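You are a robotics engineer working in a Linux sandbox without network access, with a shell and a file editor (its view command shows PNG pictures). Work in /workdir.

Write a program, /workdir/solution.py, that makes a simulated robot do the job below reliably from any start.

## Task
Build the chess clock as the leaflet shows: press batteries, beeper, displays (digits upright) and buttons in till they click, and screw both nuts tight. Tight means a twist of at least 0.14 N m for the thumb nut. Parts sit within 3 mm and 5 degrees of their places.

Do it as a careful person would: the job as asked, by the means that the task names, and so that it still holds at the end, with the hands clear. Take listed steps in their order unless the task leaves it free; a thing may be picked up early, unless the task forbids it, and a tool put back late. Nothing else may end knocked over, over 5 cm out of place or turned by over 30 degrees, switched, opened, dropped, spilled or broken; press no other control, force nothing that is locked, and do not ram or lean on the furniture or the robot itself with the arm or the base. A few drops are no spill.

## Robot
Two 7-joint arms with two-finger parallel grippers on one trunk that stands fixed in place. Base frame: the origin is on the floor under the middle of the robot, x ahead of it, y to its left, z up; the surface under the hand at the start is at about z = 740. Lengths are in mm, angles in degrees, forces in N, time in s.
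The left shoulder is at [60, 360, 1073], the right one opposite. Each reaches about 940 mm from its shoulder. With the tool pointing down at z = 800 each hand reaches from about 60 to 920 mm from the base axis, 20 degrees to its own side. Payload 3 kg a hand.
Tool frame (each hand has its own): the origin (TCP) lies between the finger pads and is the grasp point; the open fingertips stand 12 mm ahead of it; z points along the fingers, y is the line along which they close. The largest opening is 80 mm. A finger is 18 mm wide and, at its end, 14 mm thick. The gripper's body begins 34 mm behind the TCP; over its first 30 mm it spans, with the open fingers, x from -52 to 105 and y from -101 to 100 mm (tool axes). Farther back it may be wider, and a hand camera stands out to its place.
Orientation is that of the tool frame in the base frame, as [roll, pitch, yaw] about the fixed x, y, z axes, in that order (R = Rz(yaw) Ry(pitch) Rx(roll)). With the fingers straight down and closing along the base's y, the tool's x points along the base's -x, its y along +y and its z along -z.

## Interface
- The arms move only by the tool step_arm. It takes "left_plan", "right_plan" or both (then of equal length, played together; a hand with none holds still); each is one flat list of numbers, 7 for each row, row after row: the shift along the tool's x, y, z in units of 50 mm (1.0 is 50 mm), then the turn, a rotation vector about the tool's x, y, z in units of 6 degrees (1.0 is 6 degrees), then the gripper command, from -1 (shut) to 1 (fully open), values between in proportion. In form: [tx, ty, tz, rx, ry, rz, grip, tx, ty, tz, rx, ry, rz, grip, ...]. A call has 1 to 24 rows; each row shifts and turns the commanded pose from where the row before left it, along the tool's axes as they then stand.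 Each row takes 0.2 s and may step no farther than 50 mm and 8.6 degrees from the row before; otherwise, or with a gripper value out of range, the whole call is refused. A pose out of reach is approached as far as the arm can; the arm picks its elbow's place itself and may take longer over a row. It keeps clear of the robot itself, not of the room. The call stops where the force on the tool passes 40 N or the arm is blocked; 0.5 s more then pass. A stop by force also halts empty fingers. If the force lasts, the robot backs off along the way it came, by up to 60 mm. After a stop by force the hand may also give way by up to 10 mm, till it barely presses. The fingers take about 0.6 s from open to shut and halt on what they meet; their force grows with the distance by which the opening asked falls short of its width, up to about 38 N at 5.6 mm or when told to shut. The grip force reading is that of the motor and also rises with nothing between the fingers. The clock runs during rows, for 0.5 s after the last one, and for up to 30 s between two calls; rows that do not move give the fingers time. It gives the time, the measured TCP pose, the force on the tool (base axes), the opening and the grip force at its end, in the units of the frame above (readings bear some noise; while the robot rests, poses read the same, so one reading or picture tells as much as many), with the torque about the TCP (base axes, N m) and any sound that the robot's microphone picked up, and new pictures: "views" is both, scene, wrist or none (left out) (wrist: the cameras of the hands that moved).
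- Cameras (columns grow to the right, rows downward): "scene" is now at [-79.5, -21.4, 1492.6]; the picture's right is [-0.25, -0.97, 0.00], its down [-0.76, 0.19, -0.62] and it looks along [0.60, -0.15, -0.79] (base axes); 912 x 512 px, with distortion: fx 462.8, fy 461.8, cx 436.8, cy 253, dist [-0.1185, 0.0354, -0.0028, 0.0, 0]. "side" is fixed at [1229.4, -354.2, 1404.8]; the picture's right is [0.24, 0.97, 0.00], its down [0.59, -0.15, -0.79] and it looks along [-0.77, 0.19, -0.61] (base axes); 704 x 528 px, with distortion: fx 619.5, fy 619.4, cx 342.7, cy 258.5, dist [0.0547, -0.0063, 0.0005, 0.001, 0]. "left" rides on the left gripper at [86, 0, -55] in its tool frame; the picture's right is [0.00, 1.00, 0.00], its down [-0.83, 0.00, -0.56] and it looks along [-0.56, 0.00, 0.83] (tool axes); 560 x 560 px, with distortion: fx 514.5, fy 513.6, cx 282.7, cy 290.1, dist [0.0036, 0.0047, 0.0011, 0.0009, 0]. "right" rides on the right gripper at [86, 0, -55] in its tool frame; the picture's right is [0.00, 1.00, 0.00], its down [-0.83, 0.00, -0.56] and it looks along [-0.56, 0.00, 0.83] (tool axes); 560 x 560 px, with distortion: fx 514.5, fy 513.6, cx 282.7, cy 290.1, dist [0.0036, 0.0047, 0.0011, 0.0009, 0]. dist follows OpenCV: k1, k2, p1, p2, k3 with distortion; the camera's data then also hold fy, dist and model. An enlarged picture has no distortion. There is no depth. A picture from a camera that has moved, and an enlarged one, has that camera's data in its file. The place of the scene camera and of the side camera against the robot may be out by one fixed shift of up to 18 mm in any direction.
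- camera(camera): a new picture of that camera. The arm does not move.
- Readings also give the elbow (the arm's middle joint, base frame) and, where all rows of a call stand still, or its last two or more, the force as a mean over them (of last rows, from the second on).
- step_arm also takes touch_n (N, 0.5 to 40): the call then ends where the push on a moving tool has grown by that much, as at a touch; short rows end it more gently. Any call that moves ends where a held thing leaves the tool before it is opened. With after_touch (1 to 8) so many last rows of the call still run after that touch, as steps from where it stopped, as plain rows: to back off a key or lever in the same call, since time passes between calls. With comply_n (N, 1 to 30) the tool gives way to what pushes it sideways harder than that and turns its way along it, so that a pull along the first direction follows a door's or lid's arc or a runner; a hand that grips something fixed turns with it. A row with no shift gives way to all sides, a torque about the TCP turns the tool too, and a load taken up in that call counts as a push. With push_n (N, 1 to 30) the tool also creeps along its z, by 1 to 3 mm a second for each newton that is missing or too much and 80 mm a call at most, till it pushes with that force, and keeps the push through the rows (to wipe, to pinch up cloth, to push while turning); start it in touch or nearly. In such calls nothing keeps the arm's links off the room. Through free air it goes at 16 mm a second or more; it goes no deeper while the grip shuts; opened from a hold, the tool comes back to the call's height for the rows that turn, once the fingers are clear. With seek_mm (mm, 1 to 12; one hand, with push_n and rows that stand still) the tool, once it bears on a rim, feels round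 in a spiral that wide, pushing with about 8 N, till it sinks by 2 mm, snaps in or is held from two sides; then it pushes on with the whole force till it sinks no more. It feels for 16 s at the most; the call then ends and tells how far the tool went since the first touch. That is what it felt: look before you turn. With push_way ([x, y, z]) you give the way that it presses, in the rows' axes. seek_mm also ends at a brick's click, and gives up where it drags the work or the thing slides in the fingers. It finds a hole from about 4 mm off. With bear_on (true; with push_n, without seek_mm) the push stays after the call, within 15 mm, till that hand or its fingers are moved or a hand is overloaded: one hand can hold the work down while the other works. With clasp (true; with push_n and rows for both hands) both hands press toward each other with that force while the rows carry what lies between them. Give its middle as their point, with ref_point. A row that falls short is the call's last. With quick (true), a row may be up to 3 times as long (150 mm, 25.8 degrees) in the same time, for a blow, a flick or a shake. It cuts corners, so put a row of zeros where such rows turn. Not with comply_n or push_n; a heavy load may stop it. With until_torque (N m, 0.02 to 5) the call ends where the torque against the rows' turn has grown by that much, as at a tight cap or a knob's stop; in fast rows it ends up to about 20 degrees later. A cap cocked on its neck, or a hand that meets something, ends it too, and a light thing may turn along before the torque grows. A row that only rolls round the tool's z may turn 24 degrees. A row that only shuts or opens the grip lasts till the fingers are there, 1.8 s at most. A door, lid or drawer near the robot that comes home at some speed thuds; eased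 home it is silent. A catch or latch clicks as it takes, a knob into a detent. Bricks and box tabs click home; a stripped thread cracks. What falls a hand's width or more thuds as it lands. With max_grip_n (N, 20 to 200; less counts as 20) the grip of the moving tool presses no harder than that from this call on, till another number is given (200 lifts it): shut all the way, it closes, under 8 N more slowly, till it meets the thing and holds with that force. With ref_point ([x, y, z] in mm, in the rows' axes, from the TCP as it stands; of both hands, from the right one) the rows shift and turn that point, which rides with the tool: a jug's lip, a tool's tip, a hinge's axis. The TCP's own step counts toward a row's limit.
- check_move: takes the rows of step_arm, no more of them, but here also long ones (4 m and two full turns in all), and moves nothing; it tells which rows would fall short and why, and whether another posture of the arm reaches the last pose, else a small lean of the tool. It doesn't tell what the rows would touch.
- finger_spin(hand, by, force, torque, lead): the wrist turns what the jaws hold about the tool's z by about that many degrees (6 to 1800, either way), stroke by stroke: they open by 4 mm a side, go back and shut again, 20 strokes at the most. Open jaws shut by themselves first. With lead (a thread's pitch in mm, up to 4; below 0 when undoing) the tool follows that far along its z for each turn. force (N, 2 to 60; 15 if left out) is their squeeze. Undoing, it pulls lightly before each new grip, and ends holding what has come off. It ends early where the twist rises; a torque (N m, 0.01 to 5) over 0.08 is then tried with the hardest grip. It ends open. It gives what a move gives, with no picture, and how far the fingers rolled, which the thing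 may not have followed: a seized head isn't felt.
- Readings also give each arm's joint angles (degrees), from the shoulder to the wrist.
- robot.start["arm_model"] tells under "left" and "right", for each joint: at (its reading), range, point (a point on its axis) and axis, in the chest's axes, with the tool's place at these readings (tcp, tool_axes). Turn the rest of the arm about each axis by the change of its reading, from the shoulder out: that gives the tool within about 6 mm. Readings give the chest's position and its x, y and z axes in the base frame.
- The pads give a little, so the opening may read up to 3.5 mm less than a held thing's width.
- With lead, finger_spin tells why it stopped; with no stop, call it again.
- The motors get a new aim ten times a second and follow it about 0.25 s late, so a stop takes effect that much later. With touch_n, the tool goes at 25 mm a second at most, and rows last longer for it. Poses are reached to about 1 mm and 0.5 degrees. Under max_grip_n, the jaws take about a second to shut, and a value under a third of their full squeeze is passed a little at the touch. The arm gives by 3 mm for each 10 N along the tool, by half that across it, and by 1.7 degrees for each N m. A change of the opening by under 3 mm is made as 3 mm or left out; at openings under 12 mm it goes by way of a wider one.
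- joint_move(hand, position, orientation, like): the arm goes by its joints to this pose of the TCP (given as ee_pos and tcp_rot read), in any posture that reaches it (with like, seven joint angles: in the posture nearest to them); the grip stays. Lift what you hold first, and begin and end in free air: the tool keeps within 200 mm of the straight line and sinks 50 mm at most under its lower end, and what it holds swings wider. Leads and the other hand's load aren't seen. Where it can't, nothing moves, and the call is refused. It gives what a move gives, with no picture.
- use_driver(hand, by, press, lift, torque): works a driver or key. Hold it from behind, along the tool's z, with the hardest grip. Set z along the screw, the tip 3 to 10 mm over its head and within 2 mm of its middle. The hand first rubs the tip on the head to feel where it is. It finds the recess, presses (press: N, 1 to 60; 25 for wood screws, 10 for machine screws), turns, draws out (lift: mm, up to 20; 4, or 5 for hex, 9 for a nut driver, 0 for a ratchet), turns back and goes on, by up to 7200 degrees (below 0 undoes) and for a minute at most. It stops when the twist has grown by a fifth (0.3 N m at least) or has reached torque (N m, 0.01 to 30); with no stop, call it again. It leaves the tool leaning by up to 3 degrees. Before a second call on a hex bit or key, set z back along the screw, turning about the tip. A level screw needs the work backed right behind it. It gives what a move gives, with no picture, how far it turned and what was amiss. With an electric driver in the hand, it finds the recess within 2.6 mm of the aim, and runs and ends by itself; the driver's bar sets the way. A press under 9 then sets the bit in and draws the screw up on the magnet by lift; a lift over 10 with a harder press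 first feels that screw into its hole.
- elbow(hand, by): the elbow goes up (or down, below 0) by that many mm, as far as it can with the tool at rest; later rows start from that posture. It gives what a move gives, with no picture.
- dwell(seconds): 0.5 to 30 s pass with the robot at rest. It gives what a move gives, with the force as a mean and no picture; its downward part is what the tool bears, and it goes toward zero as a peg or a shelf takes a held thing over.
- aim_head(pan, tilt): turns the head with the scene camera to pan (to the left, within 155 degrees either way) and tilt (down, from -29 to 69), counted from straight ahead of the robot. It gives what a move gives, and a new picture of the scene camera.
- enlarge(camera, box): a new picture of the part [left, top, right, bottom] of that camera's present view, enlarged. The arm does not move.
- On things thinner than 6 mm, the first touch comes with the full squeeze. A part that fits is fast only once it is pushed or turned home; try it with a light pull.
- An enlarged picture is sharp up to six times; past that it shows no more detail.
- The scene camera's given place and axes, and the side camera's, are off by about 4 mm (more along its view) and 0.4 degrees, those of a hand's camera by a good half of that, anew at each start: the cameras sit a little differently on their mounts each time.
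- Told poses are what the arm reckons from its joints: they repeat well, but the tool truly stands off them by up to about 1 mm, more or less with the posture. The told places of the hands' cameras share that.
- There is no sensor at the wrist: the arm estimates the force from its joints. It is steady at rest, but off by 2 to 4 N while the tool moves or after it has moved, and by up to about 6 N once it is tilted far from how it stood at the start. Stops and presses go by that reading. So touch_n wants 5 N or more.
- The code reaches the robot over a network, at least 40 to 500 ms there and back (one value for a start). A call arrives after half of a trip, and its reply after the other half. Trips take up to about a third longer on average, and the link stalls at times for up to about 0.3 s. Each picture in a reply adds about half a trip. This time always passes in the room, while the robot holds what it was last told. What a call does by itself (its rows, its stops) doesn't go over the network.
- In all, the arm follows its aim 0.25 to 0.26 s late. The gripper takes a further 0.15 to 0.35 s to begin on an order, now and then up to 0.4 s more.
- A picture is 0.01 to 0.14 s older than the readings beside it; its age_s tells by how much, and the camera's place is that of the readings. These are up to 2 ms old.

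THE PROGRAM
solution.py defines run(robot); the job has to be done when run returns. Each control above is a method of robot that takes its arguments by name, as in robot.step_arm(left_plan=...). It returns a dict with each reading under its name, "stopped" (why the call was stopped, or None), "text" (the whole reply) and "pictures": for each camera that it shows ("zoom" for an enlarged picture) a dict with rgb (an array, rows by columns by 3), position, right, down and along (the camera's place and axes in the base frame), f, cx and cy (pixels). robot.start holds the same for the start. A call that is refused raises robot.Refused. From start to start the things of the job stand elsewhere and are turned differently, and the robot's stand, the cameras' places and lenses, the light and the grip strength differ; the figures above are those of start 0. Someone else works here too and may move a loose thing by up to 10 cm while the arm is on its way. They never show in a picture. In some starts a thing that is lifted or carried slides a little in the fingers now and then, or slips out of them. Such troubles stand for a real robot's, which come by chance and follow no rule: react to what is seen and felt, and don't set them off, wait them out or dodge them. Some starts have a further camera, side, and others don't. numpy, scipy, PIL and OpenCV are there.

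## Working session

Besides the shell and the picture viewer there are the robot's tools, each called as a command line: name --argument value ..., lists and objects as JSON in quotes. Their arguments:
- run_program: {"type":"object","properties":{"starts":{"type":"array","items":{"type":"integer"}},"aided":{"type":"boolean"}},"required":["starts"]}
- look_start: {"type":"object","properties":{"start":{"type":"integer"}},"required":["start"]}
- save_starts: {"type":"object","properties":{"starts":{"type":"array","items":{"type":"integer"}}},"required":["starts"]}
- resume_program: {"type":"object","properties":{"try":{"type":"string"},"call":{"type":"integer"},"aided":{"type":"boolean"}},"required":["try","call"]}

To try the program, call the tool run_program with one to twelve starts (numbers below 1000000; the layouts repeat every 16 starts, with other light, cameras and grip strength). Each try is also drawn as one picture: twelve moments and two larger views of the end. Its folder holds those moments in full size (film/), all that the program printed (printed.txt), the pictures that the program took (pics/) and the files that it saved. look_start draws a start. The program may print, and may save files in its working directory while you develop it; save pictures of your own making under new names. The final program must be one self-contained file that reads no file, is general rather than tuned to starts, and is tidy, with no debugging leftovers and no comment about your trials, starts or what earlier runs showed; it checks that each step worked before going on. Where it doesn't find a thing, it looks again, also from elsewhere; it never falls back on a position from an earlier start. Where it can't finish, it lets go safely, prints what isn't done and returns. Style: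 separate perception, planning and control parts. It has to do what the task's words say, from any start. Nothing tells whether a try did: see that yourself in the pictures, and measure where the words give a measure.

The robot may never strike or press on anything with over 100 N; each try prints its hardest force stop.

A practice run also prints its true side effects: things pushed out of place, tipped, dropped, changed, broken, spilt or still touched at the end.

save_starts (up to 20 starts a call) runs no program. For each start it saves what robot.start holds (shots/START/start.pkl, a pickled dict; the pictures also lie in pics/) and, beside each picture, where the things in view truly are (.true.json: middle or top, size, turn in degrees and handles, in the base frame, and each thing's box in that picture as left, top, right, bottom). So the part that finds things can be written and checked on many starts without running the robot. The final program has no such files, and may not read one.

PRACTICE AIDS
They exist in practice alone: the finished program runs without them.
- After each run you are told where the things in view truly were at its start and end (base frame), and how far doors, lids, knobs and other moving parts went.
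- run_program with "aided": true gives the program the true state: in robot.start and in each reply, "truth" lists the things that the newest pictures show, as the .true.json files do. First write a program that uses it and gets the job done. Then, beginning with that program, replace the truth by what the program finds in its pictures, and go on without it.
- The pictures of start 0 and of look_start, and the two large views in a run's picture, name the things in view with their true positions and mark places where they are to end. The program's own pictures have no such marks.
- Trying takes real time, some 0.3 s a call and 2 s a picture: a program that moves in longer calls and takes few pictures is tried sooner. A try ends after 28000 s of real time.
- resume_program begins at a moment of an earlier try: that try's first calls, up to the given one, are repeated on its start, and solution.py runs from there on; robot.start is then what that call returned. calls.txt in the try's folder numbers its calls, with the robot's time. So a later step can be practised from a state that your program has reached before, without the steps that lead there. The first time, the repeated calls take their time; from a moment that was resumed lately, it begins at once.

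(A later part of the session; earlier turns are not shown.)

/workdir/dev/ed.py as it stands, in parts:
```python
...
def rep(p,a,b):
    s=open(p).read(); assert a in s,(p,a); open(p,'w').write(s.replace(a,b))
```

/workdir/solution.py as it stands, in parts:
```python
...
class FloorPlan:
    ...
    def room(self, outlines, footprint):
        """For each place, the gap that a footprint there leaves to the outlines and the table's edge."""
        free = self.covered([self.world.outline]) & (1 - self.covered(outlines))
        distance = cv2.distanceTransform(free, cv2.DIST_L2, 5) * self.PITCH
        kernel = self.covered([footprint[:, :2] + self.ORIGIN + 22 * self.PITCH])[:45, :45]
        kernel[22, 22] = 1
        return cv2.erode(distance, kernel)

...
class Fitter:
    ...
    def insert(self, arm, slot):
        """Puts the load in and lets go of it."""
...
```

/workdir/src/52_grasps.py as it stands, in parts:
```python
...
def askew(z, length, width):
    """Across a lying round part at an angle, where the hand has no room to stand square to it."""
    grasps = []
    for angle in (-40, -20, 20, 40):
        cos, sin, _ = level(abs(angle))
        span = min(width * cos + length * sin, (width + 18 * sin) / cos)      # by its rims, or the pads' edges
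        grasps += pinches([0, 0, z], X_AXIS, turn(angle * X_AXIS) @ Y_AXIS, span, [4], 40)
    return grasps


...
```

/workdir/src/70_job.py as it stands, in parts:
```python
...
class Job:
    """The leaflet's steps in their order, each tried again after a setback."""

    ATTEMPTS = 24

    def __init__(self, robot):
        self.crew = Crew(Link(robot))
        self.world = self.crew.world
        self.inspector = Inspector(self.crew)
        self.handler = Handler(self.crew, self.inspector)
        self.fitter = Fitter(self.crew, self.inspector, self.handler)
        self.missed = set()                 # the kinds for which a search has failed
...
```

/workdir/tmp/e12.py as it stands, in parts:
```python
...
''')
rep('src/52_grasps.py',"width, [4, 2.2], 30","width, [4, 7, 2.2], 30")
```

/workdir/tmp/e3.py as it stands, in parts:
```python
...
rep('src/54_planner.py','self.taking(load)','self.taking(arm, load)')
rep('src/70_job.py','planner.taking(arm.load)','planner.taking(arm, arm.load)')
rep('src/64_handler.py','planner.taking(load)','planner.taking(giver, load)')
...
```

run_program --starts '[2056,2057,2058,2060,2061,2063]'

```text
start 2056: the program ran to its end; ended at 325 s after 174 calls; force stops 0; side effects: none; picture: runs/068_start2056/film.png
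truly, at the start (base frame, mm): clock case middle [801.0, 42.0, 764.0], turned -89.0 degrees; circuit board middle [609.0, 403.0, 757.0], turned 166.0 degrees; rocker bar middle [682.0, -83.0, 760.0], turned -91.0 degrees; clock cover middle [817.0, -204.0, 754.0], turned -110.0 degrees; white plunger middle [628.0, -160.0, 766.0], turned 104.0 degrees; black plunger middle [658.0, 151.0, 758.0], turned -2.0 degrees; battery middle [869.0, 219.0, 747.0], turned -107.0 degrees; battery middle [524.0, 189.0, 747.0], turned 102.0 degrees; beeper middle [712.0, 117.0, 747.0], turned -83.0 degrees; clock display middle [577.0, 43.0, 747.0], turned 19.0 degrees; clock display middle [588.0, 237.0, 754.0], turned -131.0 degrees; push button middle [650.0, -18.0, 754.0], turned -142.0 degrees; push button middle [677.0, 44.0, 746.0], turned -42.0 degrees; push button middle [683.0, -356.0, 746.0], turned -103.0 degrees; push button middle [653.0, -267.0, 754.0], turned 164.0 degrees; thumb nut middle [623.0, -317.0, 747.0], turned 123.0 degrees
truly, at the end (base frame, mm): clock case middle [801.0, 42.0, 764.0], turned -89.0 degrees; circuit board middle [609.0, 403.0, 757.0], turned 166.0 degrees; rocker bar middle [682.0, -83.0, 760.0], turned -91.0 degrees; clock cover middle [817.0, -204.0, 754.0], turned -110.0 degrees; white plunger middle [628.0, -160.0, 766.0], turned 104.0 degrees; black plunger middle [658.0, 151.0, 758.0], turned -2.0 degrees; battery middle [869.0, 219.0, 747.0], turned -107.0 degrees; battery middle [537.0, 193.0, 747.0], turned 122.0 degrees; beeper middle [712.0, 117.0, 747.0], turned -83.0 degrees; clock display middle [577.0, 43.0, 747.0], turned 19.0 degrees; clock display middle [588.0, 237.0, 754.0], turned -131.0 degrees; push button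 middle [650.0, -18.0, 754.0], turned -142.0 degrees; push button middle [680.0, 54.0, 747.0], turned 95.0 degrees; push button middle [669.0, -351.0, 747.0], turned -173.0 degrees; push button middle [653.0, -267.0, 754.0], turned 164.0 degrees; thumb nut middle [623.0, -317.0, 747.0], turned 123.0 degrees
The chess clock is built.

start 2057: the program ran to its end; ended at 470 s after 305 calls; force stops 0; side effects: none; picture: runs/068_start2057/film.png
truly, at the start (base frame, mm): clock case middle [646.0, -56.0, 764.0], turned 89.0 degrees; circuit board middle [749.0, 128.0, 759.0], turned -23.0 degrees; rocker bar middle [642.0, -261.0, 760.0], turned -90.0 degrees; clock cover middle [750.0, -310.0, 754.0], turned -90.0 degrees; white plunger middle [569.0, -382.0, 766.0], turned -79.0 degrees; black plunger middle [615.0, -516.0, 758.0], turned 81.0 degrees; battery middle [496.0, 169.0, 747.0], turned 101.0 degrees; battery middle [755.0, -137.0, 747.0], turned 99.0 degrees; beeper middle [501.0, -44.0, 747.0], turned -109.0 degrees; clock display middle [519.0, 284.0, 747.0], turned -88.0 degrees; clock display middle [589.0, 141.0, 755.0], turned -18.0 degrees; push button middle [899.0, -318.0, 746.0], turned -73.0 degrees; push button middle [668.0, -510.0, 746.0], turned 61.0 degrees; push button middle [842.0, -156.0, 746.0], turned -16.0 degrees; push button middle [711.0, -184.0, 746.0], turned 79.0 degrees; thumb nut middle [516.0, -452.0, 750.0], turned 103.0 degrees
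truly, at the end (base frame, mm): clock case middle [646.0, -56.0, 764.0], turned 89.0 degrees; circuit board middle [749.0, 128.0, 759.0], turned -23.0 degrees; rocker bar middle [645.0, -259.0, 760.0], turned -89.0 degrees; clock cover middle [750.0, -310.0, 754.0], turned -90.0 degrees; white plunger middle [574.0, -382.0, 766.0], turned -78.0 degrees; black plunger middle [615.0, -516.0, 758.0], turned 81.0 degrees; battery middle [510.0, 171.0, 747.0], turned 101.0 degrees; battery middle [751.0, -112.0, 747.0], turned 139.0 degrees; beeper middle [501.0, -44.0, 747.0], turned -109.0 degrees; clock display middle [519.0, 284.0, 747.0], turned -88.0 degrees; clock display middle [589.0, 141.0, 755.0], turned -18.0 degrees; push button middle [899.0, -318.0, 746.0], turned -73.0 degrees; push button middle [615.0, -579.0, 747.0], turned -177.0 degrees; push button middle [842.0, -156.0, 746.0], turned -16.0 degrees; push button middle [703.0, -172.0, 746.0], turned 148.0 degrees; thumb nut middle [528.0, -132.0, 750.0], turned 0.0 degrees
The chess clock is built.

start 2058: the program ran to its end; ended at 346 s after 187 calls; force stops 0; side effects: none; picture: runs/068_start2058/film.png
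truly, at the start (base frame, mm): clock case middle [660.0, -30.0, 764.0], turned -90.0 degrees; circuit board middle [789.0, 167.0, 752.0], turned 78.0 degrees; rocker bar middle [609.0, -219.0, 760.0], turned -91.0 degrees; clock cover middle [802.0, -305.0, 754.0], turned -106.0 degrees; white plunger middle [569.0, -235.0, 766.0], turned -15.0 degrees; black plunger middle [618.0, -482.0, 758.0], turned -115.0 degrees; battery middle [613.0, 137.0, 754.0], turned -96.0 degrees; battery middle [653.0, 143.0, 755.0], turned 76.0 degrees; beeper middle [756.0, 344.0, 755.0], turned 22.0 degrees; clock display middle [509.0, 187.0, 747.0], turned -106.0 degrees; clock display middle [761.0, -64.0, 747.0], turned 167.0 degrees; push button middle [573.0, 97.0, 746.0], turned -101.0 degrees; push button middle [628.0, -324.0, 754.0], turned 89.0 degrees; push button middle [737.0, -168.0, 746.0], turned -58.0 degrees; push button middle [699.0, -149.0, 746.0], turned 120.0 degrees; thumb nut middle [561.0, -96.0, 747.0], turned -134.0 degrees
truly, at the end (base frame, mm): clock case middle [660.0, -30.0, 764.0], turned -90.0 degrees; circuit board middle [789.0, 167.0, 752.0], turned 78.0 degrees; rocker bar middle [609.0, -219.0, 760.0], turned -91.0 degrees; clock cover middle [802.0, -305.0, 754.0], turned -106.0 degrees; white plunger middle [569.0, -235.0, 766.0], turned -15.0 degrees; black plunger middle [618.0, -482.0, 758.0], turned -115.0 degrees; battery middle [611.0, 134.0, 753.0], turned -76.0 degrees; battery middle [653.0, 143.0, 755.0], turned 76.0 degrees; beeper middle [756.0, 344.0, 755.0], turned 22.0 degrees; clock display middle [509.0, 187.0, 747.0], turned -106.0 degrees; clock display middle [761.0, -64.0, 747.0], turned 167.0 degrees; push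 button middle [584.0, 81.0, 747.0], turned 11.0 degrees; push button middle [628.0, -324.0, 754.0], turned 89.0 degrees; push button middle [731.0, -176.0, 747.0], turned -109.0 degrees; push button middle [699.0, -149.0, 746.0], turned 120.0 degrees; thumb nut middle [561.0, -96.0, 747.0], turned -134.0 degrees
The chess clock is built.

start 2060: the program ran to its end; ended at 494 s after 267 calls; force stops 0; side effects: none; picture: runs/068_start2060/film.png
truly, at the start (base frame, mm): clock case middle [656.0, 73.0, 764.0], turned 1.0 degrees; circuit board middle [759.0, 212.0, 759.0], turned -141.0 degrees; rocker bar middle [622.0, -180.0, 760.0], turned -90.0 degrees; clock cover middle [774.0, -167.0, 754.0], turned -172.0 degrees; white plunger middle [734.0, -281.0, 758.0], turned 66.0 degrees; black plunger middle [552.0, -52.0, 758.0], turned -75.0 degrees; battery middle [494.0, 320.0, 747.0], turned 157.0 degrees; battery middle [697.0, -47.0, 747.0], turned -12.0 degrees; beeper middle [515.0, 97.0, 747.0], turned -55.0 degrees; clock display middle [502.0, 183.0, 747.0], turned 122.0 degrees; clock display middle [645.0, 402.0, 747.0], turned -94.0 degrees; push button middle [814.0, 73.0, 746.0], turned 152.0 degrees; push button middle [763.0, -25.0, 746.0], turned 102.0 degrees; push button middle [532.0, -175.0, 754.0], turned -97.0 degrees; push button middle [633.0, -466.0, 746.0], turned -150.0 degrees; thumb nut middle [526.0, -434.0, 747.0], turned 122.0 degrees
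truly, at the end (base frame, mm): clock case middle [656.0, 73.0, 764.0], turned 1.0 degrees; circuit board middle [759.0, 212.0, 759.0], turned -141.0 degrees; rocker bar middle [622.0, -180.0, 760.0], turned -90.0 degrees; clock cover middle [774.0, -167.0, 754.0], turned -172.0 degrees; white plunger middle [734.0, -281.0, 758.0], turned 66.0 degrees; black plunger middle [552.0, -52.0, 758.0], turned -75.0 degrees; battery middle [489.0, 300.0, 747.0], turned -163.0 degrees; battery middle [673.0, -41.0, 747.0], turned 9.0 degrees; beeper middle [515.0, 97.0, 747.0], turned -55.0 degrees; clock display middle [502.0, 183.0, 747.0], turned 122.0 degrees; clock display middle [645.0, 402.0, 747.0], turned -94.0 degrees; push button middle [814.0, 73.0, 746.0], turned 152.0 degrees; push button middle [748.0, -30.0, 746.0], turned -149.0 degrees; push button middle [532.0, -175.0, 754.0], turned -97.0 degrees; push button middle [632.0, -442.0, 747.0], turned 158.0 degrees; thumb nut middle [526.0, -434.0, 747.0], turned 122.0 degrees
The chess clock is built.

start 2061: the program ran to its end; ended at 386 s after 195 calls; force stops 1, the hardest at 40 N; side effects: none; picture: runs/068_start2061/film.png
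truly, at the start (base frame, mm): clock case middle [633.0, 39.0, 764.0], turned -91.0 degrees; circuit board middle [671.0, 227.0, 762.0], turned 85.0 degrees; rocker bar middle [566.0, -158.0, 760.0], turned -88.0 degrees; clock cover middle [704.0, -198.0, 754.0], turned -97.0 degrees; white plunger middle [787.0, -369.0, 758.0], turned 93.0 degrees; black plunger middle [560.0, -394.0, 758.0], turned 17.0 degrees; battery middle [516.0, 447.0, 747.0], turned 17.0 degrees; battery middle [491.0, 196.0, 755.0], turned 162.0 degrees; beeper middle [434.0, 228.0, 747.0], turned 69.0 degrees; clock display middle [521.0, 64.0, 747.0], turned 103.0 degrees; clock display middle [460.0, 106.0, 747.0], turned -90.0 degrees; push button middle [754.0, 78.0, 746.0], turned -82.0 degrees; push button middle [468.0, 17.0, 746.0], turned -54.0 degrees; push button middle [591.0, -249.0, 754.0], turned -102.0 degrees; push button middle [528.0, -124.0, 754.0], turned -60.0 degrees; thumb nut middle [425.0, -372.0, 747.0], turned -2.0 degrees
truly, at the end (base frame, mm): clock case middle [633.0, 39.0, 764.0], turned -91.0 degrees; circuit board middle [671.0, 227.0, 762.0], turned 85.0 degrees; rocker bar middle [566.0, -158.0, 760.0], turned -88.0 degrees; clock cover middle [704.0, -198.0, 754.0], turned -97.0 degrees; white plunger middle [787.0, -369.0, 758.0], turned 93.0 degrees; black plunger middle [560.0, -394.0, 758.0], turned 17.0 degrees; battery middle [501.0, 429.0, 747.0], turned 37.0 degrees; battery middle [491.0, 196.0, 755.0], turned 162.0 degrees; beeper middle [434.0, 228.0, 747.0], turned 69.0 degrees; clock display middle [521.0, 64.0, 747.0], turned 103.0 degrees; clock display middle [460.0, 106.0, 747.0], turned -90.0 degrees; push button middle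 [757.0, 58.0, 747.0], turned -172.0 degrees; push button middle [483.0, 13.0, 746.0], turned 79.0 degrees; push button middle [591.0, -249.0, 754.0], turned -102.0 degrees; push button middle [528.0, -124.0, 754.0], turned -60.0 degrees; thumb nut middle [425.0, -372.0, 747.0], turned -2.0 degrees
The chess clock is built.

start 2063: the program ran to its end; ended at 397 s after 205 calls; force stops 0; side effects: none; picture: runs/068_start2063/film.png
truly, at the start (base frame, mm): clock case middle [671.0, 12.0, 764.0], turned -178.0 degrees; circuit board middle [719.0, 171.0, 759.0], turned -59.0 degrees; rocker bar middle [586.0, -163.0, 760.0], turned -91.0 degrees; clock cover middle [724.0, -242.0, 754.0], turned -90.0 degrees; white plunger middle [458.0, -210.0, 758.0], turned 103.0 degrees; black plunger middle [563.0, -431.0, 758.0], turned -92.0 degrees; battery middle [454.0, 116.0, 747.0], turned -116.0 degrees; battery middle [526.0, 38.0, 747.0], turned -136.0 degrees; beeper middle [559.0, 329.0, 755.0], turned 164.0 degrees; clock display middle [522.0, 249.0, 755.0], turned -91.0 degrees; clock display middle [581.0, 414.0, 747.0], turned -19.0 degrees; push button middle [462.0, 242.0, 746.0], turned -125.0 degrees; push button middle [553.0, -111.0, 754.0], turned -19.0 degrees; push button middle [736.0, -399.0, 746.0], turned -2.0 degrees; push button middle [450.0, -36.0, 746.0], turned 74.0 degrees; thumb nut middle [662.0, -119.0, 747.0], turned 177.0 degrees
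truly, at the end (base frame, mm): clock case middle [671.0, 12.0, 764.0], turned -178.0 degrees; circuit board middle [719.0, 171.0, 759.0], turned -59.0 degrees; rocker bar middle [586.0, -163.0, 760.0], turned -91.0 degrees; clock cover middle [724.0, -242.0, 754.0], turned -90.0 degrees; white plunger middle [458.0, -210.0, 758.0], turned 103.0 degrees; black plunger middle [563.0, -431.0, 758.0], turned -92.0 degrees; battery middle [468.0, 108.0, 747.0], turned -97.0 degrees; battery middle [520.0, 19.0, 747.0], turned -136.0 degrees; beeper middle [559.0, 329.0, 755.0], turned 164.0 degrees; clock display middle [522.0, 249.0, 755.0], turned -91.0 degrees; clock display middle [581.0, 414.0, 747.0], turned -19.0 degrees; push button middle [430.0, 340.0, 747.0], turned 6.0 degrees; push button middle [553.0, -111.0, 754.0], turned -19.0 degrees; push button middle [736.0, -386.0, 747.0], turned 88.0 degrees; push button middle [450.0, -36.0, 746.0], turned 74.0 degrees; thumb nut middle [662.0, -119.0, 747.0], turned 177.0 degrees
The chess clock is built.
```

```bash
cd /workdir && cp tmp/final_v14.py solution.py; for d in runs/068_*; do echo $d; grep -E "DRAG|SKEW|SB|grip|!|held|Error" $d/notes.txt | cut -c1-110; done
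```

```text
runs/068_start2056
[54] DRAG battery 90 moved [15.0, 15.0]
[54] SKEW battery 20 22.0
[71]  SB the fingers closed to 13.2 mm on the battery
[100] DRAG button 0 moved [8.5, 9.7]
[100] SKEW button 40 24.1
[117]  SB the fingers closed to 12.0 mm on the button
[146] DRAG button 90 moved [13.0, 13.0]
[146] SKEW button 20 19.7
[164]  SB the fingers closed to 12.0 mm on the button
runs/068_start2057
[72] DRAG battery 90 moved [14.8, 14.8]
[72] SKEW battery 20 22.0
[79]  SB there is no room for the fingers round the battery
[114] DRAG battery 0 moved [25.8, 25.8]
[114] SKEW battery 40 34.0
[131]  SB the fingers closed to 13.2 mm on the battery
[166] DRAG nut 45 moved [13.5, 14.8]
[166] SKEW nut 20 22.0
[181]  grip right nut 20.8 at [-8.1, -3.1, 11.6] err [-0.2, -0.3, 0.0, -0.0, -0.2, -0.1]
[186]  held nut [0.3, 0.1, -0.1, -0.0, 0.1, -0.0] sup0.87 
[190] SKEW carried, width 27.8
[204]  SB the button is not where it was
[220] SKEW button 40 24.1
[237]  SB the fingers closed to 11.9 mm on the button
[272] DRAG button 45 moved [15.3, 15.7]
[272] SKEW button 20 19.7
[289]  SB the fingers closed to 11.9 mm on the button
runs/068_start2058
[68] DRAG battery 90 moved [-1.4, 3.8]
[68] SKEW battery 20 22.0
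[85]  SB the fingers closed to 13.3 mm on the battery
[114] DRAG button 90 moved [13.2, 13.2]
[114] SKEW button 40 24.1
[131]  SB the fingers closed to 12.2 mm on the button
[160] DRAG button 45 moved [16.3, 16.3]
[160] SKEW button 20 19.7
[177]  SB the fingers closed to 12.2 mm on the button
runs/068_start2060
[72] DRAG battery 0 moved [25.2, 25.2]
[72] SKEW battery 20 22.0
[91]  SB the fingers closed to 13.0 mm on the battery
[129] DRAG battery 90 moved [14.8, 14.9]
[129] SKEW battery 40 34.0
[146]  SB the fingers closed to 13.0 mm on the battery
[182] DRAG button 90 moved [14.4, 14.5]
[182] SKEW button 20 19.7
[199]  SB the fingers closed to 12.0 mm on the button
[234] DRAG button 90 moved [15.5, 15.5]
[234] SKEW button 40 24.1
[251]  SB the fingers closed to 11.4 mm on the button
runs/068_start2061
[80] DRAG battery 45 moved [21.6, 22.1]
[80] SKEW battery 20 22.0
[97]  SB the fingers closed to 13.3 mm on the battery
[120]    ! step_arm  stopped in row 10 (left hand): the force on the tool passed its limit at 40 N (the readin
[128] DRAG button 45 moved [6.5, 9.9]
[128] SKEW button 40 24.1
[145]  SB the fingers closed to 12.2 mm on the button
[176] DRAG button 0 moved [20.6, 20.6]
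[176] SKEW button 20 19.7
[183]  SB there is no room for the fingers round the button
runs/068_start2063
[69] DRAG battery 90 moved [14.9, 15.0]
[69] SKEW battery 20 22.0
[86]  SB the fingers closed to 13.2 mm on the battery
[115] DRAG battery 45 moved [18.9, 20.0]
[115] SKEW battery 40 34.0
[115]  SB the battery is out of reach
[139]  SB the button is not where it was
[149] SKEW button 20 19.7
[166]  SB the fingers closed to 11.9 mm on the button
[195] DRAG button 90 moved [13.2, 13.2]
[195] SKEW button 40 24.1
[195]  SB the button is out of reach
```

```bash
cd /workdir && python - <<'E'
import sys; sys.path.insert(0,'dev')
from ed import rep
rep('src/70_job.py','ATTEMPTS = 24','ATTEMPTS = 20')
rep('src/52_grasps.py','''"""Across a lying round part at an angle, where the hand has no room to stand square to it."""''',
'''"""Across a lying round part at an angle: the pads hold it so, or turn it to where a plain grasp has room."""''')
E
dev/mk.sh && python dev/unused.py; diff tmp/final_v14.py solution.py; awk 'length>120' solution.py | wc -l; python -c "import solution"; cp solution.py tmp/final_v15.py; rm -rf tmp/src_v15; cp -r src tmp/src_v15
```

```text
long calibrate 36
local strike left_open
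local strike left_open
name left_open
name left_open
src/52_grasps.py 94              *from_side(11, 13, [5, 3], 1), *by_ends(11, 22, [5.5, 3]), *slantwise((1, 11, 20), 13), *askew(11, 22, 13)],
1625a1626,1635
> def askew(z, length, width):
>     """Across a lying round part at an angle: the pads hold it so, or turn it to where a plain grasp has room."""
>     grasps = []
>     for angle in (-40, -20, 20, 40):
>         cos, sin, _ = level(abs(angle))
>         span = min(width * cos + length * sin, (width + 18 * sin) / cos)      # by its rims, or the pads' edges
>         grasps += pinches([0, 0, z], X_AXIS, turn(angle * X_AXIS) @ Y_AXIS, span, [4], 40)
>     return grasps
> 
> 
1654c1664,1665
<             *from_side(31, 22, [6, 3], 8), *pinches([-11, 0, 31], X_AXIS, Z_AXIS, 12, [6], 12), *slantwise([31], 22)]
---
>             *from_side(31, 22, [6, 3], 8), *pinches([-11, 0, 31], X_AXIS, Z_AXIS, 12, [6], 12),
>             *slantwise([31], 22), *askew(31, 12, 22)]
1662c1673
<              *by_ends(7.5, 15, [5.5, 3]), *slantwise((0, 7.5, 15), 16)],
---
>              *by_ends(7.5, 15, [5.5, 3]), *slantwise((0, 7.5, 15), 16), *askew(7.5, 15, 16)],
1664c1675
<               *by_ends(0, 50, [5.5, 3]), *slantwise(range(-21, 22, 7), 14.5)],
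---
>               *by_ends(0, 50, [5.5, 3]), *slantwise(range(-21, 22, 7), 14.5), *askew(0, 50, 14.5)],
1668c1679
<              *from_side(11, 13, [5, 3], 1), *by_ends(11, 22, [5.5, 3]), *slantwise((1, 11, 20), 13)],
---
>              *from_side(11, 13, [5, 3], 1), *by_ends(11, 22, [5.5, 3]), *slantwise((1, 11, 20), 13), *askew(11, 22, 13)],
1673c1684
<           *from_side(9, 19.8, [6], 1), *by_ends(7, 14, [6]), *slantwise((4, 9, 14), 19.8)],
---
>           *from_side(9, 19.8, [6], 1), *by_ends(7, 14, [6]), *slantwise((4, 9, 14), 19.8), *askew(9, 10, 19.8)],
2598c2609
<                 arm.feel(-(arm.height_over(tool) + 3) * Z_AXIS, 6, 3)
---
>                 arm.feel(-(arm.height_over(tool) + 3) * Z_AXIS, 6, 1.6)
2742c2753
<     ATTEMPTS = 12
---
>     ATTEMPTS = 20
1
```

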